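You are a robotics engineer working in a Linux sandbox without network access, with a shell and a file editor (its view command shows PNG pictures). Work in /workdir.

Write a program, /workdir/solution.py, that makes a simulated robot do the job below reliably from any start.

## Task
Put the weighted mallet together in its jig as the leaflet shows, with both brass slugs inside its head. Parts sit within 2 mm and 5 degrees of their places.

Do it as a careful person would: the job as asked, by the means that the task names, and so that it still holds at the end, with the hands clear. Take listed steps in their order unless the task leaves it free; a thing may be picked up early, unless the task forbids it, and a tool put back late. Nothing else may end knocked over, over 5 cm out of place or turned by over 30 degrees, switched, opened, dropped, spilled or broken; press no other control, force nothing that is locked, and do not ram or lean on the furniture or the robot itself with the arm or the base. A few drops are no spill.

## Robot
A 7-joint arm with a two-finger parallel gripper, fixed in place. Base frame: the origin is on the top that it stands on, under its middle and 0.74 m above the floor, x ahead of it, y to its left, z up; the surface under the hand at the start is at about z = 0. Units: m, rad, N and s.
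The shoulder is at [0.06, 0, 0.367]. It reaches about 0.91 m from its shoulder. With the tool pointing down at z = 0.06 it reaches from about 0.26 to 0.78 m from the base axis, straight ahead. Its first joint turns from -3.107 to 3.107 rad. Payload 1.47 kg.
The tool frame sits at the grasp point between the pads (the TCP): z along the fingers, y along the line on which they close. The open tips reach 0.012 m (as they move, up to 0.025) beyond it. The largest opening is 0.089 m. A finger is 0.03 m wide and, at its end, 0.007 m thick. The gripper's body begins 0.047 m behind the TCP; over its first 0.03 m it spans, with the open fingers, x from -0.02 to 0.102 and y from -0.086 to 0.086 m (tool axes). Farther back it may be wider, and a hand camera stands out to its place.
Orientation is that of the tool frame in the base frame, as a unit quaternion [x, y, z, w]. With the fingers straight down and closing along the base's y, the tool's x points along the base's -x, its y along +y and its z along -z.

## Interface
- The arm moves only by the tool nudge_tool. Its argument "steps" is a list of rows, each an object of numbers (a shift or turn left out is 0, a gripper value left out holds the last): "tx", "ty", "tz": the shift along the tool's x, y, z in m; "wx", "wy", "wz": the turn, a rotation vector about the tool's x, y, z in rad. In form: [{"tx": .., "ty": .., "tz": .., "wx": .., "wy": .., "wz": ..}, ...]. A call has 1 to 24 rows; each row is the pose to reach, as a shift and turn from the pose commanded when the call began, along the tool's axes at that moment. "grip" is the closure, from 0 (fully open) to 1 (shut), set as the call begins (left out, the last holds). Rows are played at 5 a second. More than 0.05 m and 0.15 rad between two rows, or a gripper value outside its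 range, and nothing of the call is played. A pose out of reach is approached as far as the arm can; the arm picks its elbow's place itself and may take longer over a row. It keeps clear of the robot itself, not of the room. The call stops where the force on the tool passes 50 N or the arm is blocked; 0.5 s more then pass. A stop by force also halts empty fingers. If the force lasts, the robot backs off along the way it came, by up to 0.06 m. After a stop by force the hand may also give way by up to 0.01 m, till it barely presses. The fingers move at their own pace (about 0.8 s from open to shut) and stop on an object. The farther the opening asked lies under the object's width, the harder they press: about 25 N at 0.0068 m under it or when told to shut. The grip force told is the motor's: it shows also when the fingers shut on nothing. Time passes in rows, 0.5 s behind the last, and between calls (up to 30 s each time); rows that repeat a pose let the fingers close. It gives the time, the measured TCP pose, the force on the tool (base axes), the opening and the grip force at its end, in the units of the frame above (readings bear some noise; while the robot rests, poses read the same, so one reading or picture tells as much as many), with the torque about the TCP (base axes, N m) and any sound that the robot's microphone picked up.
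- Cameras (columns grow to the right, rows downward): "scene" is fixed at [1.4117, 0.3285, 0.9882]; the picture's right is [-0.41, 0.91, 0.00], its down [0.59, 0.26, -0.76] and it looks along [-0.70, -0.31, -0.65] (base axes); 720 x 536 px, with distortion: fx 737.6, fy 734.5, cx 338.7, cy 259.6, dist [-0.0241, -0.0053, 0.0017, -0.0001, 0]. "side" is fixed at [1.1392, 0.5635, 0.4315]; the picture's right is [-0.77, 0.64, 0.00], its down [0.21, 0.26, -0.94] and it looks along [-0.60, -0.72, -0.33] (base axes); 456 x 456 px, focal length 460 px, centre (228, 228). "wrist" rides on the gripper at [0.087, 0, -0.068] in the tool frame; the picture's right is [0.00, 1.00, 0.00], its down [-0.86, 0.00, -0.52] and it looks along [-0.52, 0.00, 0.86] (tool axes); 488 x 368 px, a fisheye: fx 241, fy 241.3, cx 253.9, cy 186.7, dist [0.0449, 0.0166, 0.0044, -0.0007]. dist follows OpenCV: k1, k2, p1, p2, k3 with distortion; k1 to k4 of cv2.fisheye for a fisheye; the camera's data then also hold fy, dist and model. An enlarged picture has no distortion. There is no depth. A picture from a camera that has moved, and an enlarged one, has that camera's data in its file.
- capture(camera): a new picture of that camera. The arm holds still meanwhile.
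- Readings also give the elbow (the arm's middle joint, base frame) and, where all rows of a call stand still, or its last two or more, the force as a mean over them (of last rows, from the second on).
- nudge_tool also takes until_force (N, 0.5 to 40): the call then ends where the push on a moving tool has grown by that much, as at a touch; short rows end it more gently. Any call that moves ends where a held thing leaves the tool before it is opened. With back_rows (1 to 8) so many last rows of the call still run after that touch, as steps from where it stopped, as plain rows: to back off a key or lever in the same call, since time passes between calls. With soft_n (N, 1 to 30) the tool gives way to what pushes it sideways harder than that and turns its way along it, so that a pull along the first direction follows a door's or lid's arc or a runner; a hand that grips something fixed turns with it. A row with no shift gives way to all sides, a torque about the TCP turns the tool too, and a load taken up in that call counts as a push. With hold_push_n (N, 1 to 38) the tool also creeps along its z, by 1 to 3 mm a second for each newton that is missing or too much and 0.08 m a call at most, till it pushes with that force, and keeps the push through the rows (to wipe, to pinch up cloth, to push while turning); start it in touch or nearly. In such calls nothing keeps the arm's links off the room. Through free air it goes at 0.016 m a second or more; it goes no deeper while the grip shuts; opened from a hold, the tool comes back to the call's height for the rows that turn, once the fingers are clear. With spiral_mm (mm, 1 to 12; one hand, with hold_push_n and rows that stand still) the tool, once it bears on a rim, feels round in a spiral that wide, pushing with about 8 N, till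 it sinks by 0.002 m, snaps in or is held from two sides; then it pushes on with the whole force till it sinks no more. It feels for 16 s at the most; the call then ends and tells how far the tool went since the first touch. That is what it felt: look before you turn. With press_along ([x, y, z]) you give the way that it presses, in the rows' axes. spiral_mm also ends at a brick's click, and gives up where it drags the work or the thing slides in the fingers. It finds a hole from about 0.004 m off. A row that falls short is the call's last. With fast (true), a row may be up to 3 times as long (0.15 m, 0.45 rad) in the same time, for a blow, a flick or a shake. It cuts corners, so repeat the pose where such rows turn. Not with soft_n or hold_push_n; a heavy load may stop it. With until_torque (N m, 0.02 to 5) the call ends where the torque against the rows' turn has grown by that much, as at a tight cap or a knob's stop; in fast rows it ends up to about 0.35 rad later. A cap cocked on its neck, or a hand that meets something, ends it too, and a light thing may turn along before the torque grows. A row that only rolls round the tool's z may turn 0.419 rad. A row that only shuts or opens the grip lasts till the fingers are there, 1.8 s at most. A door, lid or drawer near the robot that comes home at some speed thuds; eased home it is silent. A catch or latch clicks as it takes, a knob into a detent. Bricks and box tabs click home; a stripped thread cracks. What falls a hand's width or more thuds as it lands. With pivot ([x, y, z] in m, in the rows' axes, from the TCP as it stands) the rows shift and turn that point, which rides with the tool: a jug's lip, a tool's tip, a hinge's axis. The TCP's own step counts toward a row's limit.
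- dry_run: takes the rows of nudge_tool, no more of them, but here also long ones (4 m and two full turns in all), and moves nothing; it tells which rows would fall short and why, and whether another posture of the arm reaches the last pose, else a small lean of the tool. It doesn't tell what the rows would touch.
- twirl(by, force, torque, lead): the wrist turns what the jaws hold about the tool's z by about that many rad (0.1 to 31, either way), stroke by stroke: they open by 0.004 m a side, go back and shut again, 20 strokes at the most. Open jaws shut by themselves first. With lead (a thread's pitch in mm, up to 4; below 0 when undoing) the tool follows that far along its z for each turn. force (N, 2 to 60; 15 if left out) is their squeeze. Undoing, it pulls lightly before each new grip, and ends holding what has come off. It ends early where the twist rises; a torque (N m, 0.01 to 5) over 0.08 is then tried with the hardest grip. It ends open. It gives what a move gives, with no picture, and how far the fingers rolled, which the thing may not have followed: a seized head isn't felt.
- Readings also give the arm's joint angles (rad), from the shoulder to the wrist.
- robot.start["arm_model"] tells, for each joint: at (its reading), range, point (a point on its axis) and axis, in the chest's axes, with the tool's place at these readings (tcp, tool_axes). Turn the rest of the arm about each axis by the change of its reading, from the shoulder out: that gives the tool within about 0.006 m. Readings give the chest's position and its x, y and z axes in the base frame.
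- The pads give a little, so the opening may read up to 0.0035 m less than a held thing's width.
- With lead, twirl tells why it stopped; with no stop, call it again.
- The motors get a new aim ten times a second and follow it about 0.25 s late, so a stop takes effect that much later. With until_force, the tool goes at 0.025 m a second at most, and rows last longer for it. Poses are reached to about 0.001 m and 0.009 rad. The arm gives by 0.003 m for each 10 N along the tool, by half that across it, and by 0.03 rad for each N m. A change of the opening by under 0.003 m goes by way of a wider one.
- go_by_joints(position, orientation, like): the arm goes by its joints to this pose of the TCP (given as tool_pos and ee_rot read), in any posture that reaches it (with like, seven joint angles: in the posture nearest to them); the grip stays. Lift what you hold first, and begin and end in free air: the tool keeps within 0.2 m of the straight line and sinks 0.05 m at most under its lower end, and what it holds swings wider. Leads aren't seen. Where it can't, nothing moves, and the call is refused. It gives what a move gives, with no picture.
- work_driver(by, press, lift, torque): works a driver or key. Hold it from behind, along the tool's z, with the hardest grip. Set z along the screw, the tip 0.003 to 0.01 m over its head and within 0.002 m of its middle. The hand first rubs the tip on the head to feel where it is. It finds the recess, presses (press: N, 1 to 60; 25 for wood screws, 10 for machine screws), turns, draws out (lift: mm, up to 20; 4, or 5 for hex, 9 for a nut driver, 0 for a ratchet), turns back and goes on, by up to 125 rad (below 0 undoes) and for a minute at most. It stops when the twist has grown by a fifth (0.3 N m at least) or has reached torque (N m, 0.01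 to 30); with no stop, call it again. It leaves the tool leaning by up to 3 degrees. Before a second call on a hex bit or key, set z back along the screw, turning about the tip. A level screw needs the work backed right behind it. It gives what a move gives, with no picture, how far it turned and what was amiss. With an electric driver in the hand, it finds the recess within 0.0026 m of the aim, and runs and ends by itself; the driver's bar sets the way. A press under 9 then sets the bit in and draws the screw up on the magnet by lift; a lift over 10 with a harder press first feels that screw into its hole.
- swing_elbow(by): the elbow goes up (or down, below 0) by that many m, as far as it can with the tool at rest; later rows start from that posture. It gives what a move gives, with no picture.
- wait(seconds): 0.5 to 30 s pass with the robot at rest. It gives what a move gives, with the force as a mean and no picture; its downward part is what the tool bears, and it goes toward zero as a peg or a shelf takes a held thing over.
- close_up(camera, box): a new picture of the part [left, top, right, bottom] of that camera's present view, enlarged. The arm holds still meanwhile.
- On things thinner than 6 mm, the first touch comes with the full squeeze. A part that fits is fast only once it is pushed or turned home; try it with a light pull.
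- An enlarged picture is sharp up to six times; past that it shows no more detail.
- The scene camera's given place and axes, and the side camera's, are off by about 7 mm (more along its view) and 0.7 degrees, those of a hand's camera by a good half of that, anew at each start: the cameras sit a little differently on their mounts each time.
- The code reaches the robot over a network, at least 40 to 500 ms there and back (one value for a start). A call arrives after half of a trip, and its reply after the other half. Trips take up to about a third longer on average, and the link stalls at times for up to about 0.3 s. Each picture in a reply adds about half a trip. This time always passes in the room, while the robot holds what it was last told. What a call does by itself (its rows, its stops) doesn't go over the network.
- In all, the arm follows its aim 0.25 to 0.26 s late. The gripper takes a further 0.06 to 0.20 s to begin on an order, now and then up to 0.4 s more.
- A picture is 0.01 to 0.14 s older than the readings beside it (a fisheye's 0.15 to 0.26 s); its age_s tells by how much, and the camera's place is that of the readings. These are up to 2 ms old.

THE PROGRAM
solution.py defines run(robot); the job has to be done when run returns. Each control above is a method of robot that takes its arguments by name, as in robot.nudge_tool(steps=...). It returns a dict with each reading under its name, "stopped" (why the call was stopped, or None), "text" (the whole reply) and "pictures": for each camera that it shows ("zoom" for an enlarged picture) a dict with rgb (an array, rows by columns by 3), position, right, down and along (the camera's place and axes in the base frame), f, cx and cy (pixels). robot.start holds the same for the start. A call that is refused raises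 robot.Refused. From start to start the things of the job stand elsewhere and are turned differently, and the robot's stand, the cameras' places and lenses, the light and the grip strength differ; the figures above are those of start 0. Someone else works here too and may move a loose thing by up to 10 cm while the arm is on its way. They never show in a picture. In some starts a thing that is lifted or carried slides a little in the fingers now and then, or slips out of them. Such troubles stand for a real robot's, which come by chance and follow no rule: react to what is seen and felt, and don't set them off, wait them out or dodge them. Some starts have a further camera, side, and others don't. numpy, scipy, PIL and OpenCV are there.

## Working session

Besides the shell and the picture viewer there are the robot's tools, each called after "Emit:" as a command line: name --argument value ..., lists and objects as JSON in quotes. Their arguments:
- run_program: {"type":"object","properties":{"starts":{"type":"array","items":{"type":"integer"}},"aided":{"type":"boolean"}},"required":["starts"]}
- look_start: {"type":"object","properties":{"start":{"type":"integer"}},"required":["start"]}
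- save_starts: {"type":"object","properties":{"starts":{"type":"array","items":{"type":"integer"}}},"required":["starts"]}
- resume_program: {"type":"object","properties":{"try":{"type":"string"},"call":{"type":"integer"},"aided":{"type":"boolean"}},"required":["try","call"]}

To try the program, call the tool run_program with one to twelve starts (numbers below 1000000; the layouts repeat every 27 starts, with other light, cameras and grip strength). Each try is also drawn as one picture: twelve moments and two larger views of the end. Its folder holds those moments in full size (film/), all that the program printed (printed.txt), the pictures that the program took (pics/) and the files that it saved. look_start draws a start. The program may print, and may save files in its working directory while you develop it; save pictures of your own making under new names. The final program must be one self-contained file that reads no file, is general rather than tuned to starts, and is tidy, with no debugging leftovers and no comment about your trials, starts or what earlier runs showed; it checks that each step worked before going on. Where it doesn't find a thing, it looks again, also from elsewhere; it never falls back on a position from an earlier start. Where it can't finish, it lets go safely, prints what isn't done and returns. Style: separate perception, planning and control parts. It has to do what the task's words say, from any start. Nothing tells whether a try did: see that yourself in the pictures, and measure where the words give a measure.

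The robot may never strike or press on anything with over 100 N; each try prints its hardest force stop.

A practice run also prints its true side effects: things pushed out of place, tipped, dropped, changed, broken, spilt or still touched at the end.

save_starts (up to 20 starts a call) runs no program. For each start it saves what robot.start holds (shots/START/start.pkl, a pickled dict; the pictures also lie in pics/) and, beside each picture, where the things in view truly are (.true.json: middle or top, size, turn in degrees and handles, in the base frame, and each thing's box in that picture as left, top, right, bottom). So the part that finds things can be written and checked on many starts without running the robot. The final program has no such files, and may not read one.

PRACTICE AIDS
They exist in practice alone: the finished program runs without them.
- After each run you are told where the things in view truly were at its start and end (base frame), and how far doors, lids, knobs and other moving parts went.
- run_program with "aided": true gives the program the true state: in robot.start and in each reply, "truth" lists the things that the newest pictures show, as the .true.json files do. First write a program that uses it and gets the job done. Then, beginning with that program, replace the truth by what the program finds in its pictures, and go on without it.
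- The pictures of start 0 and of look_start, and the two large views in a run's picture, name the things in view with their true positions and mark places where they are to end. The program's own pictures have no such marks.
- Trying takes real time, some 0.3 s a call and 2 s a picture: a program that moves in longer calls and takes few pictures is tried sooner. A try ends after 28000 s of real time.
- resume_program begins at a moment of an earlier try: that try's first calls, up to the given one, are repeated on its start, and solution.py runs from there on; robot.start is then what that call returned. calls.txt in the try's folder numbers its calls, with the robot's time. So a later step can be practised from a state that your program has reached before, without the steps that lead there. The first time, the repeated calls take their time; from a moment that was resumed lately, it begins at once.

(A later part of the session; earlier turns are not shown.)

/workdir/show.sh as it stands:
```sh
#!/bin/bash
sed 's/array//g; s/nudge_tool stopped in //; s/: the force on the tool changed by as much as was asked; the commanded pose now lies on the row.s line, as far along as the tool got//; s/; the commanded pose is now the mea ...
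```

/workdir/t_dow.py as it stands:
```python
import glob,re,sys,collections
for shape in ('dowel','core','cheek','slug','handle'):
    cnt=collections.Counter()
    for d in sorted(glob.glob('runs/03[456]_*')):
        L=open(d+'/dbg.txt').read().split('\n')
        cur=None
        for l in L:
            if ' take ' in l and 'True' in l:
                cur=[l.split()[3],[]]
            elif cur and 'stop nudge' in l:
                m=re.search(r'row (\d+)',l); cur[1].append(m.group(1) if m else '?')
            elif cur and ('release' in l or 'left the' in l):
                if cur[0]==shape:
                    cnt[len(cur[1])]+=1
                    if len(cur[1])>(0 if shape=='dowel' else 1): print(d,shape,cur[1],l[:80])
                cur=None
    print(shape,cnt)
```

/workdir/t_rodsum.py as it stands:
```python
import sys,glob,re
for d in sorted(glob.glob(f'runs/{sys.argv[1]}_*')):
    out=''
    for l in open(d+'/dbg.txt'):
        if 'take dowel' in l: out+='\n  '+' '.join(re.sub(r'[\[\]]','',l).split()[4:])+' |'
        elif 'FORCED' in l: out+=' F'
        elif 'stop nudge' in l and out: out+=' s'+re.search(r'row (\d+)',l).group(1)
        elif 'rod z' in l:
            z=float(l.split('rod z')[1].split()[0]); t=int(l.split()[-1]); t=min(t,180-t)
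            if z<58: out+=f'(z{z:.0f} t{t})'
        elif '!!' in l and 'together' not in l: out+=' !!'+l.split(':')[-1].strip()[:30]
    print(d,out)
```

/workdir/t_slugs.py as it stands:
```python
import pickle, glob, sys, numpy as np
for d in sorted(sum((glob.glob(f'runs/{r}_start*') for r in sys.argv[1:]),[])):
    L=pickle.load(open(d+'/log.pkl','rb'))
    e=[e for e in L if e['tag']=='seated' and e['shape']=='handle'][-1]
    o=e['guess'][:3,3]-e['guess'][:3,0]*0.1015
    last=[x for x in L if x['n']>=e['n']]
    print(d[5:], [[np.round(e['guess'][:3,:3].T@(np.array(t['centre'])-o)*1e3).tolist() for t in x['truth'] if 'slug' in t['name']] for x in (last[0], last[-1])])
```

Emit:
run_program --starts '[85,16,84,110,115,109,121,117,118,119,122,126]' --aided true

```text
start 85: the program ran to its end; ended at 565 s after 384 calls; force stops 0; side effects: none; picture: runs/050_start85/film.png
truly, at the start (base frame, m): mallet cheek middle [0.262, -0.207, 0.008], turned 40.0 degrees; mallet cheek middle [0.573, -0.321, 0.008], turned 26.0 degrees; mallet core middle [0.791, -0.358, 0.012], turned -10.0 degrees; brass slug middle [0.395, 0.143, 0.012], turned -28.0 degrees; mallet core middle [0.678, -0.148, 0.012], turned 57.0 degrees; brass slug middle [0.23, 0.022, 0.012], turned 30.0 degrees; maple dowel middle [0.246, 0.095, 0.033], turned 139.0 degrees; maple dowel middle [0.214, 0.123, 0.033], turned 139.0 degrees; maple dowel middle [0.182, 0.151, 0.033], turned 139.0 degrees; maple dowel middle [0.151, 0.178, 0.033], turned 139.0 degrees; mallet handle middle [0.561, -0.499, 0.012], turned 135.0 degrees; mallet leaflet middle [0.163, -0.354, 0.133], turned 129.0 degrees
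truly, at the end (base frame, m): mallet cheek middle [0.455, -0.209, 0.06], turned -44.0 degrees; mallet cheek middle [0.457, -0.209, 0.02], turned -45.0 degrees; mallet core middle [0.429, -0.236, 0.04], turned 135.0 degrees; brass slug middle [0.429, -0.236, 0.04], turned -82.0 degrees; mallet core middle [0.483, -0.182, 0.04], turned 136.0 degrees; brass slug middle [0.484, -0.181, 0.04], turned -10.0 degrees; maple dowel middle [0.496, -0.194, 0.04], turned 147.0 degrees; maple dowel middle [0.47, -0.168, 0.04], turned 124.0 degrees; maple dowel middle [0.442, -0.249, 0.04], turned 122.0 degrees; maple dowel middle [0.416, -0.223, 0.04], turned 169.0 degrees; mallet handle middle [0.385, -0.138, 0.04], turned 135.0 degrees; mallet leaflet middle [0.163, -0.354, 0.133], turned 129.0 degrees
upper cheek: the fingers met something on their way to the cheek
The mallet is put together.

start 16: the program ran to its end; ended at 498 s after 392 calls; force stops 0; side effects: none; picture: runs/050_start16/film.png
truly, at the start (base frame, m): mallet cheek middle [0.58, -0.174, 0.008], turned -173.0 degrees; mallet cheek middle [0.684, -0.104, 0.008], turned -153.0 degrees; mallet core middle [0.814, -0.239, 0.012], turned -166.0 degrees; brass slug middle [0.245, -0.01, 0.012], turned -33.0 degrees; mallet core middle [0.758, 0.028, 0.012], turned 97.0 degrees; brass slug middle [0.273, -0.053, 0.012], turned 148.0 degrees; maple dowel middle [0.12, -0.228, 0.033], turned 159.0 degrees; maple dowel middle [0.081, -0.212, 0.033], turned 159.0 degrees; maple dowel middle [0.042, -0.197, 0.033], turned 159.0 degrees; maple dowel middle [0.003, -0.182, 0.033], turned 159.0 degrees; mallet handle middle [0.73, -0.328, 0.012], turned 178.0 degrees; dowel rack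 middle [0.061, -0.205, 0.011], turned 159.0 degrees; mallet leaflet middle [0.504, -0.51, 0.133], turned -170.0 degrees
truly, at the end (base frame, m): mallet cheek middle [0.47, -0.224, 0.06], turned -180.0 degrees; mallet cheek middle [0.47, -0.225, 0.02], turned -180.0 degrees; mallet core middle [0.47, -0.186, 0.04], turned 0.0 degrees; brass slug middle [0.47, -0.264, 0.04], turned -34.0 degrees; mallet core middle [0.47, -0.263, 0.04], turned 0.0 degrees; brass slug middle [0.469, -0.186, 0.04], turned 172.0 degrees; maple dowel middle [0.488, -0.186, 0.04], turned -169.0 degrees; maple dowel middle [0.451, -0.186, 0.04], turned 169.0 degrees; maple dowel middle [0.489, -0.263, 0.04], turned 100.0 degrees; maple dowel middle [0.452, -0.263, 0.04], turned 168.0 degrees; mallet handle middle [0.368, -0.225, 0.04], turned 180.0 degrees; mallet leaflet middle [0.504, -0.51, 0.133], turned -170.0 degrees
lower cheek: the fingers met something on their way to the cheek
right core: the arm fell short of its aim
The mallet is put together.

start 84: the program ran to its end; ended at 548 s after 363 calls; force stops 0; side effects: none; picture: runs/050_start84/film.png
truly, at the start (base frame, m): mallet cheek middle [0.521, -0.232, 0.008], turned 143.0 degrees; mallet cheek middle [0.736, -0.133, 0.008], turned 126.0 degrees; mallet core middle [0.597, -0.346, 0.012], turned -12.0 degrees; brass slug middle [0.164, -0.001, 0.012], turned 23.0 degrees; mallet core middle [0.601, -0.069, 0.012], turned 143.0 degrees; brass slug middle [0.239, 0.099, 0.012], turned 137.0 degrees; maple dowel middle [0.28, 0.187, 0.033], turned 102.0 degrees; maple dowel middle [0.271, 0.228, 0.033], turned 102.0 degrees; maple dowel middle [0.262, 0.269, 0.033], turned 102.0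 degrees; maple dowel middle [0.253, 0.31, 0.033], turned 102.0 degrees; mallet handle middle [0.721, -0.434, 0.012], turned 52.0 degrees; mallet leaflet middle [0.335, -0.345, 0.133], turned 132.0 degrees
truly, at the end (base frame, m): mallet cheek middle [0.457, -0.138, 0.02], turned 135.0 degrees; mallet cheek middle [0.456, -0.138, 0.06], turned 135.0 degrees; mallet core middle [0.429, -0.165, 0.04], turned -46.0 degrees; brass slug middle [0.484, -0.11, 0.04], turned -5.0 degrees; mallet core middle [0.484, -0.111, 0.04], turned 135.0 degrees; brass slug middle [0.429, -0.165, 0.04], turned 53.0 degrees; maple dowel middle [0.497, -0.124, 0.04], turned 43.0 degrees; maple dowel middle [0.471, -0.097, 0.04], turned 45.0 degrees; maple dowel middle [0.442, -0.178, 0.04], turned 34.0 degrees; maple dowel middle [0.416, -0.152, 0.04], turned 34.0 degrees; mallet handle middle [0.385, -0.067, 0.04], turned 135.0 degrees; mallet leaflet middle [0.335, -0.345, 0.133], turned 132.0 degrees
The mallet is put together.

start 110: the program ran to its end; ended at 638 s after 387 calls; force stops 0; side effects: none; picture: runs/050_start110/film.png
truly, at the start (base frame, m): mallet cheek middle [0.733, -0.176, 0.008], turned -33.0 degrees; mallet cheek middle [0.778, -0.356, 0.008], turned 18.0 degrees; mallet core middle [0.737, -0.456, 0.012], turned 151.0 degrees; brass slug middle [0.585, 0.015, 0.012], turned 79.0 degrees; mallet core middle [0.633, -0.333, 0.012], turned 61.0 degrees; brass slug middle [0.233, 0.272, 0.012], turned 13.0 degrees; maple dowel middle [0.448, 0.11, 0.033], turned 141.0 degrees; maple dowel middle [0.415, 0.136, 0.033], turned 141.0 degrees; maple dowel middle [0.383, 0.162, 0.033], turned 141.0 degrees; maple dowel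 middle [0.35, 0.189, 0.033], turned 141.0 degrees; mallet handle middle [0.591, -0.466, 0.012], turned 124.0 degrees; dowel rack middle [0.399, 0.149, 0.011], turned 141.0 degrees
truly, at the end (base frame, m): mallet cheek middle [0.527, -0.208, 0.02], turned -45.0 degrees; mallet cheek middle [0.526, -0.208, 0.06], turned -45.0 degrees; mallet core middle [0.499, -0.236, 0.04], turned -45.0 degrees; brass slug middle [0.554, -0.182, 0.04], turned 59.0 degrees; mallet core middle [0.554, -0.181, 0.04], turned 135.0 degrees; brass slug middle [0.5, -0.236, 0.04], turned -57.0 degrees; maple dowel middle [0.567, -0.194, 0.04], turned 101.0 degrees; maple dowel middle [0.541, -0.168, 0.04], turned 102.0 degrees; maple dowel middle [0.512, -0.248, 0.04], turned 101.0 degrees; maple dowel middle [0.486, -0.222, 0.04], turned 78.0 degrees; mallet handle middle [0.455, -0.137, 0.04], turned 135.0 degrees; dowel rack middle [0.397, 0.151, 0.011], turned 142.0 degrees
handle: the fingers did not close on the handle
The mallet is put together.

start 115: the program ran to its end; ended at 436 s after 330 calls; force stops 0; side effects: none; picture: runs/050_start115/film.png
truly, at the start (base frame, m): mallet cheek middle [0.636, -0.329, 0.008], turned 35.0 degrees; mallet cheek middle [0.557, -0.444, 0.008], turned -178.0 degrees; mallet core middle [0.635, -0.532, 0.012], turned 124.0 degrees; brass slug middle [0.149, -0.118, 0.012], turned -174.0 degrees; mallet core middle [0.375, -0.596, 0.012], turned -120.0 degrees; brass slug middle [0.237, -0.37, 0.012], turned -48.0 degrees; maple dowel middle [0.287, 0.07, 0.033], turned 117.0 degrees; maple dowel middle [0.267, 0.107, 0.033], turned 117.0 degrees; maple dowel middle [0.248, 0.144, 0.033], turned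 117.0 degrees; maple dowel middle [0.229, 0.182, 0.033], turned 117.0 degrees; mallet handle middle [0.465, -0.53, 0.012], turned 132.0 degrees; mallet leaflet middle [0.086, -0.414, 0.133], turned 138.0 degrees
truly, at the end (base frame, m): mallet cheek middle [0.385, -0.28, 0.06], turned -45.0 degrees; mallet cheek middle [0.386, -0.279, 0.02], turned 135.0 degrees; mallet core middle [0.358, -0.307, 0.04], turned -45.0 degrees; mallet core middle [0.412, -0.252, 0.04], turned -45.0 degrees; brass slug middle [0.413, -0.251, 0.04], turned -56.0 degrees; maple dowel middle [0.426, -0.265, 0.04], turned 169.0 degrees; maple dowel middle [0.399, -0.239, 0.04], turned 124.0 degrees; maple dowel middle [0.371, -0.32, 0.04], turned 138.0 degrees; maple dowel middle [0.345, -0.293, 0.04], turned 102.0 degrees; mallet handle middle [0.314, -0.208, 0.04], turned 135.0 degrees; mallet leaflet middle [0.086, -0.414, 0.133], turned 138.0 degrees
The mallet is put together.

start 109: the program ran to its end; ended at 509 s after 352 calls; force stops 0; side effects: none; picture: runs/050_start109/film.png
truly, at the start (base frame, m): mallet cheek middle [0.476, 0.446, 0.008], turned 75.0 degrees; mallet cheek middle [0.775, 0.293, 0.008], turned -50.0 degrees; mallet core middle [0.627, 0.398, 0.012], turned 37.0 degrees; brass slug middle [0.316, 0.093, 0.012], turned 91.0 degrees; mallet core middle [0.627, 0.311, 0.012], turned 155.0 degrees; brass slug middle [0.135, 0.336, 0.012], turned 18.0 degrees; maple dowel middle [0.316, 0.424, 0.033], turned -159.0 degrees; maple dowel middle [0.277, 0.408, 0.033], turned -159.0 degrees; maple dowel middle [0.238, 0.393, 0.033], turned -159.0 degrees; maple dowel middle [0.199, 0.378, 0.033], turned -159.0 degrees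; mallet handle middle [0.754, 0.14, 0.012], turned -171.0 degrees; dowel rack middle [0.257, 0.401, 0.011], turned -159.0 degrees; mallet leaflet middle [0.423, -0.039, 0.133], turned 178.0 degrees
truly, at the end (base frame, m): mallet cheek middle [0.52, 0.225, 0.02], turned 0.0 degrees; mallet cheek middle [0.519, 0.225, 0.06], turned -180.0 degrees; mallet core middle [0.52, 0.186, 0.04], turned 0.0 degrees; brass slug middle [0.52, 0.264, 0.04], turned -100.0 degrees; mallet core middle [0.519, 0.264, 0.04], turned -180.0 degrees; brass slug middle [0.52, 0.187, 0.04], turned -32.0 degrees; maple dowel middle [0.538, 0.263, 0.04], turned 169.0 degrees; maple dowel middle [0.501, 0.263, 0.04], turned 168.0 degrees; maple dowel middle [0.538, 0.186, 0.04], turned 169.0 degrees; maple dowel middle [0.501, 0.186, 0.04], turned 146.0 degrees; mallet handle middle [0.419, 0.225, 0.04], turned -180.0 degrees; dowel rack middle [0.257, 0.4, 0.011], turned -159.0 degrees; mallet leaflet middle [0.423, -0.039, 0.133], turned 178.0 degrees
handle: the arm fell short of its aim
The mallet is put together.

start 121: the program ran to its end; ended at 531 s after 388 calls; force stops 0; side effects: none; picture: runs/050_start121/film.png
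truly, at the start (base frame, m): mallet cheek middle [0.442, 0.164, 0.008], turned -121.0 degrees; mallet cheek middle [0.5, 0.379, 0.008], turned 6.0 degrees; mallet core middle [0.293, 0.355, 0.012], turned -69.0 degrees; brass slug middle [0.349, -0.177, 0.012], turned -18.0 degrees; mallet core middle [0.709, 0.202, 0.012], turned 85.0 degrees; brass slug middle [-0.139, -0.185, 0.012], turned 129.0 degrees; maple dowel middle [0.098, -0.233, 0.033], turned -153.0 degrees; maple dowel middle [0.061, -0.252, 0.033], turned -153.0 degrees; maple dowel middle [0.023, -0.271, 0.033], turned -153.0 degrees; maple dowel middle [-0.014, -0.29, 0.033], turned -153.0 degrees; mallet handle middle [0.628, 0.031, 0.012], turned 174.0 degrees
truly, at the end (base frame, m): mallet cheek middle [0.351, 0.031, 0.06], turned -135.0 degrees; mallet cheek middle [0.35, 0.031, 0.02], turned 45.0 degrees; mallet core middle [0.323, 0.059, 0.04], turned -135.0 degrees; brass slug middle [0.322, 0.059, 0.04], turned 12.0 degrees; mallet core middle [0.377, 0.004, 0.04], turned -135.0 degrees; maple dowel middle [0.336, 0.072, 0.04], turned -56.0 degrees; maple dowel middle [0.31, 0.046, 0.04], turned -46.0 degrees; maple dowel middle [0.391, 0.017, 0.04], turned -101.0 degrees; maple dowel middle [0.364, -0.009, 0.04], turned -34.0 degrees; mallet handle middle [0.278, -0.04, 0.04], turned -135.0 degrees; mallet leaflet middle [0.457, -0.28, 0.133], turned -141.0 degrees
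lower cheek: the fingers did not close on the cheek
The mallet is put together.

start 117: the program ran to its end; ended at 528 s after 346 calls; force stops 0; side effects: none; picture: runs/050_start117/film.png
truly, at the start (base frame, m): mallet cheek middle [0.321, 0.306, 0.008], turned -117.0 degrees; mallet cheek middle [0.564, 0.294, 0.008], turned -170.0 degrees; mallet core middle [0.653, 0.132, 0.012], turned -178.0 degrees; brass slug middle [0.213, -0.001, 0.012], turned -75.0 degrees; mallet core middle [0.872, 0.105, 0.012], turned 65.0 degrees; brass slug middle [-0.101, 0.224, 0.012], turned -109.0 degrees; maple dowel middle [0.121, 0.266, 0.033], turned 146.0 degrees; maple dowel middle [0.086, 0.289, 0.033], turned 146.0 degrees; maple dowel middle [0.052, 0.313, 0.033], turned 146.0 degrees; maple dowel middle [0.017, 0.336, 0.033], turned 146.0 degrees; mallet handle middle [0.655, 0.025, 0.012], turned 177.0 degrees; mallet leaflet middle [0.392, -0.146, 0.133], turned -176.0 degrees
truly, at the end (base frame, m): mallet cheek middle [0.42, 0.125, 0.02], turned -180.0 degrees; mallet cheek middle [0.42, 0.125, 0.06], turned -180.0 degrees; mallet core middle [0.42, 0.164, 0.04], turned -180.0 degrees; brass slug middle [0.421, 0.165, 0.04], turned -81.0 degrees; mallet core middle [0.42, 0.086, 0.04], turned 0.0 degrees; brass slug middle [0.42, 0.086, 0.04], turned 169.0 degrees; maple dowel middle [0.439, 0.164, 0.04], turned 146.0 degrees; maple dowel middle [0.402, 0.164, 0.04], turned 124.0 degrees; maple dowel middle [0.439, 0.087, 0.04], turned 56.0 degrees; maple dowel middle [0.402, 0.087, 0.04], turned -169.0 degrees; mallet handle middle [0.318, 0.125, 0.04], turned 180.0 degrees; mallet leaflet middle [0.392, -0.146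, 0.133], turned -176.0 degrees
The mallet is put together.

start 118: the program ran to its end; ended at 656 s after 419 calls; force stops 0; side effects: none; picture: runs/050_start118/film.png
truly, at the start (base frame, m): mallet cheek middle [0.699, -0.228, 0.008], turned -130.0 degrees; mallet cheek middle [0.549, -0.062, 0.008], turned -170.0 degrees; mallet core middle [0.785, -0.382, 0.012], turned 44.0 degrees; brass slug middle [0.293, -0.241, 0.012], turned 145.0 degrees; mallet core middle [0.66, -0.34, 0.012], turned 0.0 degrees; brass slug middle [0.213, -0.146, 0.012], turned 148.0 degrees; maple dowel middle [0.314, 0.084, 0.033], turned 98.0 degrees; maple dowel middle [0.308, 0.126, 0.033], turned 98.0 degrees; maple dowel middle [0.303, 0.168, 0.033], turned 98.0 degrees; maple dowel middle [0.297, 0.209, 0.033], turned 98.0 degrees; mallet handle middle [0.528, -0.579, 0.012], turned -54.0 degrees; mallet leaflet middle [0.172, -0.388, 0.133], turned 133.0 degrees; dowel rack middle [0.305, 0.147, 0.011], turned 98.0 degrees
truly, at the end (base frame, m): mallet cheek middle [0.456, -0.208, 0.06], turned -45.0 degrees; mallet cheek middle [0.456, -0.208, 0.02], turned 135.0 degrees; mallet core middle [0.429, -0.236, 0.04], turned -45.0 degrees; brass slug middle [0.484, -0.181, 0.04], turned 163.0 degrees; mallet core middle [0.484, -0.181, 0.04], turned -44.0 degrees; brass slug middle [0.429, -0.236, 0.04], turned 146.0 degrees; maple dowel middle [0.497, -0.194, 0.04], turned 170.0 degrees; maple dowel middle [0.471, -0.168, 0.04], turned 125.0 degrees; maple dowel middle [0.442, -0.249, 0.04], turned 34.0 degrees; maple dowel middle [0.416, -0.223, 0.04], turned -55.0 degrees; mallet handle middle [0.385, -0.137, 0.04], turned 135.0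 degrees; dowel rack middle [0.309, 0.143, 0.011], turned 98.0 degrees
rear left dowel: the dowel has left the fingers
rear left dowel: the arm was stopped (the held thing left the tool; the commanded pose is now the measured one)
The mallet is put together.

start 119: the program ran to its end; ended at 656 s after 381 calls; force stops 0; side effects: none; picture: runs/050_start119/film.png
truly, at the start (base frame, m): mallet cheek middle [0.21, -0.107, 0.008], turned 96.0 degrees; mallet cheek middle [0.21, 0.09, 0.008], turned 67.0 degrees; mallet core middle [0.422, 0.219, 0.012], turned -80.0 degrees; brass slug middle [0.668, -0.249, 0.012], turned -108.0 degrees; mallet core middle [0.209, 0.271, 0.012], turned -44.0 degrees; brass slug middle [0.458, -0.425, 0.012], turned 104.0 degrees; maple dowel middle [0.676, -0.316, 0.033], turned -33.0 degrees; maple dowel middle [0.711, -0.339, 0.033], turned -33.0 degrees; maple dowel middle [0.747, -0.362, 0.033], turned -33.0 degrees; maple dowel middle [0.782, -0.384, 0.033], turned -33.0 degrees; mallet handle middle [0.446, 0.019, 0.012], turned -45.0 degrees
truly, at the end (base frame, m): mallet cheek middle [0.392, -0.075, 0.02], turned 135.0 degrees; mallet cheek middle [0.392, -0.074, 0.06], turned 135.0 degrees; mallet core middle [0.419, -0.047, 0.04], turned -46.0 degrees; brass slug middle [0.365, -0.102, 0.04], turned -123.0 degrees; mallet core middle [0.365, -0.101, 0.04], turned -45.0 degrees; brass slug middle [0.419, -0.047, 0.04], turned 133.0 degrees; maple dowel middle [0.352, -0.088, 0.04], turned 131.0 degrees; maple dowel middle [0.378, -0.114, 0.04], turned 136.0 degrees; maple dowel middle [0.407, -0.034, 0.04], turned -169.0 degrees; maple dowel middle [0.432, -0.06, 0.04],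 turned 124.0 degrees; mallet handle middle [0.463, -0.146, 0.04], turned -45.0 degrees; mallet leaflet middle [0.659, 0.016, 0.133], turned -42.0 degrees
right core: the fingers did not close on the core
The mallet is put together.

start 122: the program ran to its end; ended at 476 s after 367 calls; force stops 0; side effects: none; picture: runs/050_start122/film.png
truly, at the start (base frame, m): mallet cheek middle [0.341, 0.23, 0.008], turned -138.0 degrees; mallet cheek middle [0.442, 0.289, 0.008], turned -136.0 degrees; mallet core middle [0.523, 0.183, 0.012], turned -150.0 degrees; brass slug middle [0.25, -0.269, 0.012], turned -178.0 degrees; mallet core middle [0.598, 0.302, 0.012], turned 41.0 degrees; maple dowel middle [0.138, -0.257, 0.033], turned -143.0 degrees; maple dowel middle [0.104, -0.282, 0.033], turned -143.0 degrees; maple dowel middle [0.071, -0.308, 0.033], turned -143.0 degrees; maple dowel middle [0.038, -0.333, 0.033], turned -143.0 degrees; mallet handle middle [0.578, 0.04, 0.012], turned -144.0 degrees; mallet leaflet middle [0.56, -0.236, 0.133], turned -136.0 degrees; dowel rack middle [0.088, -0.295, 0.011], turned -143.0 degrees
truly, at the end (base frame, m): mallet cheek middle [0.35, 0.032, 0.02], turned -135.0 degrees; mallet cheek middle [0.35, 0.031, 0.06], turned -135.0 degrees; mallet core middle [0.323, 0.059, 0.04], turned -135.0 degrees; brass slug middle [0.323, 0.059, 0.04], turned -127.0 degrees; mallet core middle [0.378, 0.005, 0.04], turned 45.0 degrees; maple dowel middle [0.336, 0.072, 0.04], turned -56.0 degrees; maple dowel middle [0.31, 0.046, 0.04], turned -56.0 degrees; maple dowel middle [0.391, 0.018, 0.04], turned -93.0 degrees; maple dowel middle [0.365, -0.009, 0.04], turned -89.0 degrees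; mallet handle middle [0.279, -0.04, 0.04], turned -135.0 degrees; mallet leaflet middle [0.56, -0.236, 0.133], turned -136.0 degrees
The mallet is put together.

start 126: the program ran to its end; ended at 750 s after 558 calls; force stops 0; side effects: none; picture: runs/050_start126/film.png
truly, at the start (base frame, m): mallet cheek middle [0.743, -0.405, 0.008], turned -152.0 degrees; mallet cheek middle [0.556, -0.206, 0.008], turned 124.0 degrees; mallet core middle [0.837, -0.209, 0.012], turned -99.0 degrees; brass slug middle [0.295, 0.315, 0.012], turned -62.0 degrees; mallet core middle [0.706, -0.203, 0.012], turned -116.0 degrees; brass slug middle [0.189, -0.061, 0.012], turned -41.0 degrees; maple dowel middle [0.26, 0.118, 0.033], turned 118.0 degrees; maple dowel middle [0.24, 0.155, 0.033], turned 118.0 degrees; maple dowel middle [0.22, 0.192, 0.033], turned 118.0 degrees; maple dowel middle [0.2, 0.229, 0.033], turned 118.0 degrees; mallet handle middle [0.576, -0.412, 0.012], turned 136.0 degrees; dowel rack middle [0.23, 0.174, 0.011], turned 118.0 degrees
truly, at the end (base frame, m): mallet cheek middle [0.456, -0.137, 0.06], turned 135.0 degrees; mallet cheek middle [0.457, -0.138, 0.02], turned 135.0 degrees; mallet core middle [0.429, -0.165, 0.04], turned 135.0 degrees; brass slug middle [0.429, -0.165, 0.04], turned 152.0 degrees; mallet core middle [0.483, -0.11, 0.04], turned -45.0 degrees; brass slug middle [0.484, -0.11, 0.04], turned 114.0 degrees; maple dowel middle [0.497, -0.123, 0.04], turned -168.0 degrees; maple dowel middle [0.471, -0.097, 0.04], turned 124.0 degrees; maple dowel middle [0.442, -0.178, 0.04], turned 124.0 degrees; maple dowel middle [0.416, -0.152, 0.04], turned 78.0 degrees; mallet handle middle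 [0.385, -0.066, 0.04], turned 135.0 degrees
left core: the core has left the fingers
right slug: the slug has left the fingers
right slug: the arm was stopped (the held thing left the tool; the commanded pose is now the measured one)
right slug: the slug has left the fingers
left slug: the slug has left the fingers
left slug: the arm was stopped (the held thing left the tool; the commanded pose is now the measured one)
The mallet is put together.
```

```bash
cd /workdir; python3 t_rodsum.py 050 | cut -c1-110 | grep -v "^  " | wc -l; sed -i "s/runs\/03\[456\]_\*/runs\/050_*/" t_dow.py; python3 t_dow.py | grep -i "dowel\|Counter"; python3 t_herr.py 050; python3 t_slugs.py 050; grep -h -B3 -A0 TEXT runs/050_*/dbg.txt | cut -c1-900
```

```text
12
runs/050_start109 dowel ['14'] [91 128s]   release at [-18.4 -38.4  39.9] F [ 0.4 -1.6  3.8]
runs/050_start109 dowel ['12'] [116 167s]   release at [ 18.8 -38.9  39.9] F [-1.3 -2.2  3.8]
runs/050_start110 dowel ['12', '12'] [142 227s]   release at [-18.9  38.   40.1] F [-0.9  0.   2.7]
runs/050_start110 dowel ['12'] [169 275s]   release at [17.3 38.2 40.1] F [-3.3  2.5  5.3]
runs/050_start115 dowel ['11'] [95 118s]   release at [-19.1 -38.9  41.3] F [-1.3  0.9  4.4]
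runs/050_start117 dowel ['12'] [117 174s]   release at [ 17.9 -38.3  39.9] F [-0.8 -2.1  6. ]
runs/050_start118 dowel ['11', '13'] [96 148s]   release at [-19.2 -38.9  39.9] F [-3.9 -0.2  5.2]
runs/050_start118 dowel ['13'] [122 192s]   release at [ 18.6 -39.3  39.8] F [-0.9  0.2  2. ]
runs/050_start118 dowel ['11', '11', '14', '12', '12'] [165 265s]   release at [-17.9  37.8  39.8] F [-1.   0.4  2.9]
runs/050_start119 dowel ['12', '13', '13', '11', '13', '11'] [138 238s]   release at [ 17.8 -38.8  39.9] F [ 0.2 -0.7  2.2]
runs/050_start121 dowel ['13', '10'] [157 219s]   release at [-18.7  38.9  40.1] F [-3.8  2.1  5.5]
runs/050_start121 dowel ['13', '12', '10', '11'] [196 277s]   release at [18.1 38.1 39.8] F [-1.5  0.7  7.3]
runs/050_start122 dowel ['10'] [120 160s]   release at [ 18.3 -38.7  39.9] F [-1.7  0.   1.8]
runs/050_start122 dowel ['11', '12', '12', '11'] [159 216s]   release at [-19.   37.7  40.1] F [-1.   0.8  4.2]
runs/050_start122 dowel ['13', '9', '13', '11'] [198 272s]   release at [18.5 37.9 39.9] F [-1.9 -0.1  4.1]
runs/050_start126 dowel ['12'] [100 124s]   release at [-18.5 -38.9  39.8] F [-3.1  0.7  5.4]
runs/050_start16 dowel ['13', '12', '13', '13'] [116 140s]   release at [-18.4 -39.2  39.7] F [-3.6 -2.4  3.8]
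runs/050_start16 dowel ['10'] [143 182s]   release at [ 18.3 -39.3  41.1] F [-3.7  0.1  4.2]
runs/050_start16 dowel ['14'] [170 222s]   release at [-18.8  39.4  39.9] F [-0.9  1.3  3.7]
runs/050_start84 dowel ['13'] [115 170s]   release at [ 18.6 -39.4  39.7] F [0.1 0.  1.3]
runs/050_start84 dowel ['11'] [165 251s]   release at [18.2 37.7 39.9] F [-0.3  1.1  2.9]
runs/050_start85 dowel ['12', '12'] [147 216s]   release at [-18.   38.1  40. ] F [-1.2 -1.2  4.1]
dowel Counter({0: 27, 1: 12, 2: 4, 4: 4, 5: 1, 6: 1})
core Counter({0: 22, 1: 3})
cheek Counter({0: 19, 1: 5})
slug Counter({0: 24, 1: 4})
handle Counter({2: 6, 1: 4, 0: 3})
050_start109 true [-0.9 -0.1] 0.9 fit [-0.1 -0.2] true-fit [-0.8  0. ] seat err [ 0.  -0.3] jig yaw err -0.09
050_start110 true [-0.4  0.5] 0.6 fit [ 0.4 -0.2] true-fit [-0.7  0.7] seat err [ 0.3 -0.2] jig yaw err 0.03
050_start115 true [-0.5  0.2] 0.6 fit [ 0.2 -0. ] true-fit [-0.7  0.2] seat err [ 0.3 -0.3] jig yaw err -0.06
050_start117 true [ 0.8  0.3] 0.8 fit [ 0.7 -0. ] true-fit [ 0.   0.3] seat err [ 0.4  0.1] jig yaw err -0.19
050_start118 true [-0.5 -0. ] 0.5 fit [-0.4 -0.4] true-fit [-0.1  0.4] seat err [-0.5  0.3] jig yaw err 0.00
050_start119 true [-0.6 -0.6] 0.8 fit [-0.3  0. ] true-fit [-0.3 -0.6] seat err [ 0.6 -0.2] jig yaw err -0.19
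050_start121 true [-0.  -0.5] 0.5 fit [-0.4  0.1] true-fit [ 0.4 -0.7] seat err [ 0.1  0.3] jig yaw err -0.09
050_start122 true [-0.2  0.4] 0.4 fit [-0.5  0.4] true-fit [ 0.2 -0.1] seat err [-0.  -0.9] jig yaw err -0.15
050_start126 true [-0.4 -0. ] 0.4 fit [ 0.3 -0.3] true-fit [-0.7  0.2] seat err [-0.3 -0.2] jig yaw err -0.02
050_start16  true [ 0.6  0.3] 0.7 fit [-0.   0.2] true-fit [ 0.6  0.1] seat err [-0.3 -0.5] jig yaw err -0.13
050_start84  true [-0.8  0.5] 0.9 fit [-0.5  0. ] true-fit [-0.3  0.4] seat err [ 0.8  0.7] jig yaw err -0.06
050_start85  true [-1.1  0.3] 1.1 fit [-0.4  0.3] true-fit [-0.7 -0.1] seat err [ 0.7  0.1] jig yaw err 0.01
mean [-0.3  0.1 -0.1  0.  -0.3  0.1  0.2 -0.1]
sd   [ 0.5  0.3  0.4  0.2  0.5  0.4  0.4  0.4]
050_start109 [[[-0.0, -39.0, 0.0], [-1.0, 39.0, -0.0]], [[-0.0, -39.0, 0.0], [-0.0, 38.0, -0.0]]]
050_start110 [[[-0.0, -40.0, 0.0], [-0.0, 38.0, -0.0]], [[-1.0, -37.0, 0.0], [-1.0, 39.0, -0.0]]]
050_start115 [[[-1.0, 38.0, 0.0], [0.0, -39.0, -0.0]], [[-1.0, 38.0, 0.0], [0.0, -39.0, -0.0]]]
050_start117 [[[-1.0, -40.0, 0.0], [-0.0, 39.0, -0.0]], [[-1.0, -40.0, 0.0], [-0.0, 39.0, -0.0]]]
050_start118 [[[0.0, -39.0, -0.0], [0.0, 39.0, 0.0]], [[0.0, -39.0, -0.0], [0.0, 39.0, 0.0]]]
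050_start119 [[[-0.0, -39.0, 0.0], [-1.0, 38.0, -0.0]], [[-0.0, -39.0, 0.0], [-1.0, 38.0, -0.0]]]
050_start121 [[[0.0, -40.0, 0.0], [-0.0, 39.0, -0.0]], [[0.0, -40.0, 0.0], [-0.0, 39.0, -0.0]]]
050_start122 [[[0.0, -38.0, 0.0], [-1.0, 39.0, -0.0]], [[0.0, -38.0, 0.0]]]
050_start126 [[[0.0, 39.0, -0.0], [0.0, -39.0, 0.0]], [[0.0, 39.0, -0.0], [0.0, -39.0, 0.0]]]
050_start16 [[[-1.0, 41.0, -0.0], [0.0, -38.0, 0.0]], [[0.0, 40.0, -0.0], [1.0, -38.0, 0.0]]]
050_start84 [[[-0.0, -40.0, -0.0], [-1.0, 38.0, 0.0]], [[-0.0, -40.0, -0.0], [-1.0, 38.0, 0.0]]]
050_start85 [[[-1.0, 39.0, -0.0], [-1.0, -39.0, 0.0]], [[-1.0, 38.0, -0.0], [-1.0, -39.0, 0.0]]]
[284 409s]   held sup 0.96 n 233 (array([ 0. ,  0.4, -0.1, -1.3]), 'e', array([-0.3, -0.5,  0.4]))
[286 414s]    stop nudge_tool stopped in row 12: the force on the tool changed by as much as was asked; the commanded pose now lies on the row's line, as far along as the tool got F [0.7, 0.9, 2.2]
[288 433s] !! handle: the arm fell short of its aim
[288 433s] TEXT time: 433.0 | tool_pos: [0.4104, 0.2191, 0.0776] | ee_rot: [0.999, 0.033, -0.029, 0.003] | ft_force: [0.5, 0.5, -1.6] | torque: [0.01, -0.05, 0.01] | gripper_width: 0.0279 | grip_force: 27.9 | joint angles: [0.468, 0.375, 0.077, 2.403, -0.014, 0.417, 0.487] | elbow: [0.1966, 0.0725, 0.6184] | joints allow a turn about the tool's z of: [3.316, -4.363] | chest position: [-0.0003, 0.0001, 0.367] | chest axes: [[1.0, 0.0, 0.0], [0.0, 1.0, 0.0], [0.0, 0.0, 1.0]] {'steps': (3, {'tx': -0.001, 'ty': -0.0001, 'tz': -0.0198, 'wx': 0.0, 'wy': 0.0, 'wz': 0.0})}
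--
[218 292s]   held sup 0.85 n 137 (array([-0. ,  0. , -0.7,  2.8]), 'e', array([0.8, 0.4, 0.8]))
[223 297s]   release at [ -0.4 -38.2  40.6] F [-1.3 -3.6 12.5]
[225 300s] !! right core: the arm fell short of its aim
[225 300s] TEXT time: 300.5 | tool_pos: [0.4745, -0.182, 0.1059] | ee_rot: [0.965, 0.001, -0.262, -0.001] | ft_force: [0.1, -0.1, -0.8] | torque: [0.0, 0.01, 0.02] | gripper_width: 0.0556 | grip_force: 0.0 | joint angles: [-0.26, 0.665, -0.086, 1.772, -0.124, 1.215, -0.269] | elbow: [0.2724, -0.0627, 0.5659] | joints allow a turn about the tool's z of: [4.014, -3.316] | chest position: [0.0002, -0.0001, 0.3671] | chest axes: [[1.0, 0.0, 0.0], [0.0, 1.0, 0.0], [0.0, 0.0, 1.0]] {'steps': (6, {'tx': -0.0274, 'ty': -0.0001, 'tz': -0.0465, 'wx': 0.0, 'wy': 0.0, 'wz': 0.0})}
```

```bash
cd /workdir; for r in 050_start85 050_start16 050_start110 050_start121 050_start119; do echo $r; ./show.sh $r 150 | grep -B3 -A7 "!!.*fingers" ; done
```

```text
050_start85
324 489s seated handle True sup 0.98 n 257 0. -0.5 -0.2 0.2 0.3 -4. 
329 494s measure True sup 0.94 n 424 e -0.6 -0.5 -0. 
332 500s stop row 14 F 1.2 0.3 2.6
332 500s !! upper cheek: the fingers met something on their way to the cheek
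338 508s scan wrist cpu 0.5 +cheek0.29 -0.277 e-0.3 -0.2 -0. -cheek
338 508s suspects wrist cheek 
343 513s measure True sup 0.93 n 427 e -0.1 -0.7 -0. 
349 524s take cheek True tilt 10 w 56.2 cost 0.8 at 0. 1.7 18.4 
353 528s held sup 0.71 n 448 -0.3 0.2 0.4 -7.7 e 0.1 0.8 -0.4
357 532s held sup 0.71 n 446 0.1 0.2 -0.1 0.2 e -0. 0.7 0.7
361 540s held sup 0.55 n 369 0.4 0.1 -0.3 -7.4 e -1. 0.1 0.4
050_start16
42 46s sight True sup 0.92 n 293 -1.2 -0.5 -2.3 5.1 -1.7 -0.9 jig 470.4 -224.5 179.87 doubt 0.7
47 51s measure True sup 0.87 n 427 e 0.1 0.6 -0. 
51 59s stop row 3 F -0.6 0.8 1.9
51 59s !! lower cheek: the fingers met something on their way to the cheek
57 64s scan wrist cpu 0.6 +cheek0.629 -0.193 e-0.3 0.1 0. -cheek
58 64s measure True sup 0.89 n 427 e 0.5 0.8 -0. 
64 75s take cheek True tilt 0 w 55.9 cost 0.3 at 0. -0. 16.1 
68 77s held sup 0.80 n 415 -0.6 -0.3 -0.3 -1.5 e 0.4 0.3 0.4
72 80s held sup 0.86 n 415 0.1 0.1 -0.1 -1. e 0.6 1. 0.5
76 83s held sup 0.84 n 377 0.1 -0.3 -0.1 0.4 e 0.4 0.7 0.3
76 83s release at -0.1 -0.1 20.3 F -0.7 0.9 4.7
050_start110
278 456s seated slug True
283 462s scan wrist cpu 0.5 -cheek
284 462s measure True sup 0.98 n 266 e -0.5 1.3 0. 
290 475s !! handle: the fingers did not close on the handle
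297 484s scan wrist cpu 0.9 +cheek0.777 -0.355 e-0.6 0.9 -0. -handle
297 484s suspects wrist handle 0.546 -0.525
310 508s fallen handle True sup 0.84 n 322 jig -274.7 221.1 12. tilt 0 e -0.1 0.7 0. true tilt 0 cpu 3.0
314 519s scan wrist cpu 0.1 +handle0.565 -0.558 e-0.1 0.7 0. -cheek
315 519s measure True sup 0.99 n 272 e 0.1 0.8 0. 
321 531s take handle True tilt 20 w 27.7 cost 0.7 at 4. 0. 18.9 
326 537s held sup 0.99 n 206 1.2 -1.2 0.5 -1.5 e 1.1 0.7 -1. 
050_start121
36 46s sight True sup 0.98 n 295 3.9 -0.1 -6.6 3.8 1.2 2.3 jig 350.4 31. -135.09 doubt 0.8
41 53s sight True sup 0.93 n 297 3.8 -0.1 -6.5 3.7 1.3 2.2 jig 350.4 31. -135.09 doubt 0.7
46 59s measure True sup 0.91 n 426 e 0.3 -0.3 -0. 
52 69s !! lower cheek: the fingers did not close on the cheek
58 80s scan wrist cpu 0.1 -cheek
59 80s measure True sup 1.00 n 428 e -0.3 -0.3 -0. 
65 91s take cheek True tilt 10 w 56.0 cost 0.5 at 0. 1.7 18.4 
70 95s held sup 0.94 n 446 -0.5 0.5 0. 1.2 e 0. -0.9 0.2
74 97s held sup 0.93 n 448 0.1 0.1 0.1 0.5 e -0.4 -1.3 0.4
78 101s held sup 0.92 n 402 -0.1 -0.3 -0.1 -1. e 0.5 -0.9 0.1
78 101s release at -0.1 0. 20.1 F -2.6 2.5 4.4
050_start119
193 342s seated dowel True sup 0.98 n 50 1. -0.1 1.1 9.9 6.6 0. 
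199 353s scan wrist cpu 0.7 -handle
200 353s measure True sup 0.99 n 391 e 1. -0.1 -0. 
206 366s !! right core: the fingers did not close on the core
212 375s scan wrist cpu 1.4 -core
213 375s measure True sup 1.00 n 366 e 0.3 -0.6 -0. 
219 391s take core True tilt 10 w 56.1 cost 0.3 at 0. 1.5 14.4 
223 397s held sup 0.91 n 264 -0.5 0.8 0.5 14.3 e 0.1 -1.3 -0.2
226 400s held sup 0.91 n 265 -0.1 -0. 0. -0.5 e -0.3 -1.5 -0.8
230 409s held sup 0.86 n 214 0.3 0.1 -0.4 0.8 e 0.3 -0.9 0.3
233 414s release at 0.6 -39.2 40.5 F 1.3 0.7 3.2
```

```bash
cd /workdir && ls && wc -l src/* && cat build.sh && cat lint.py && grep -n "fell short" -r src
```

```text
all_src.py
body.py
build.sh
colors.py
dbg_rod.py
debug.py
dev.py
ed.py
exp_dowel.py
exp_dowel2.py
exp_head.py
exphead.py
geo.py
lay.py
lint.py
measure.py
mkexp.sh
mkresume.py
mont.py
pics
relog.py
rodcases.pkl
rodheld.pkl
runs
shots
show.sh
slugcases.pkl
solution.py
src
src_036
start0
sum.sh
t_bias.py
t_blk.py
t_dbg.py
t_dow.py
t_fal.py
t_fal2.py
t_far.py
t_find.py
t_gap.py
t_h.py
t_h66.py
t_h69.py
t_hb.py
t_held.py
t_herr.py
t_hfit.py
t_hh.py
t_href.py
t_hs.py
t_hv.py
t_m.py
t_misc.py
t_noise.py
t_plan.py
t_rod.py
t_rod2.py
t_rod3.py
t_rodh.py
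t_rodh2.py
t_rodh3.py
t_rodsum.py
t_sl2.py
t_slide.py
t_slug.py
t_slug2.py
t_slug3.py
t_slugs.py
t_tip.py
t_v.py
v
   168 src/a_geometry.py
   248 src/b_models.py
   277 src/c_vision.py
   402 src/d_finding.py
   244 src/e_eyes.py
   167 src/f_kinematics.py
   325 src/g_planning.py
   378 src/h_control.py
   268 src/i_job.py
  2477 total
#!/bin/bash
# build.sh [final]
cd /workdir; python3 - "$1" <<'P'
import glob, sys
s = '\n\n\n'.join(open(f).read().strip('\n') for f in sorted(glob.glob('src/*.py'))) + '\n'
if sys.argv[1] != 'final': s += open('debug.py').read().replace('DROPS = 0.0', 'DROPS = ' + (sys.argv[1] or '0'))
compile(s, 'solution.py', 'exec'); open('solution.py', 'w').write(s); print(s.count('\n'), 'lines')
P

import ast, re, collections, builtins
src = open('solution.py').read(); tree = ast.parse(src)
uses = collections.Counter(n.id for n in ast.walk(tree) if isinstance(n, ast.Name) and isinstance(n.ctx, ast.Load))
uses.update(n.attr for n in ast.walk(tree) if isinstance(n, ast.Attribute) and isinstance(n.ctx, ast.Load))
defs = set()
for n in ast.walk(tree):
    if isinstance(n, (ast.FunctionDef, ast.ClassDef)): defs.add(n.name)
    elif isinstance(n, ast.Name) and isinstance(n.ctx, ast.Store): defs.add(n.id)
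    elif isinstance(n, ast.Attribute) and isinstance(n.ctx, ast.Store): defs.add(n.attr)
    elif isinstance(n, ast.alias): defs.add((n.asname or n.name).split('.')[0])
    elif isinstance(n, ast.arg): defs.add(n.arg)
print('unused:', sorted(d for d in defs if not uses[d] and not d.startswith('__') and d not in ('_', 'run')))
print('undefined:', sorted({n.id for n in ast.walk(tree) if isinstance(n, ast.Name)} - defs - set(dir(builtins)) - {h.name for h in ast.walk(tree) if isinstance(h, ast.ExceptHandler)}))
for f in ast.walk(tree):
    if isinstance(f, ast.FunctionDef):
        loads = {n.id for n in ast.walk(f) if isinstance(n, ast.Name) and isinstance(n.ctx, ast.Load)}
        st = {n.id for n in ast.walk(f) if isinstance(n, ast.Name) and isinstance(n.ctx, ast.Store)} | {a.arg for a in f.args.args}
        if st - loads - {'_', 'self'}: print('local unused', f.name, st - loads - {'_', 'self'})
for k, l in enumerate(src.split('\n')):
    if len(l) > 120: print(k + 1, len(l), l.strip())
src/h_control.py:62:                raise OutOfReach('the arm fell short of its aim')
```

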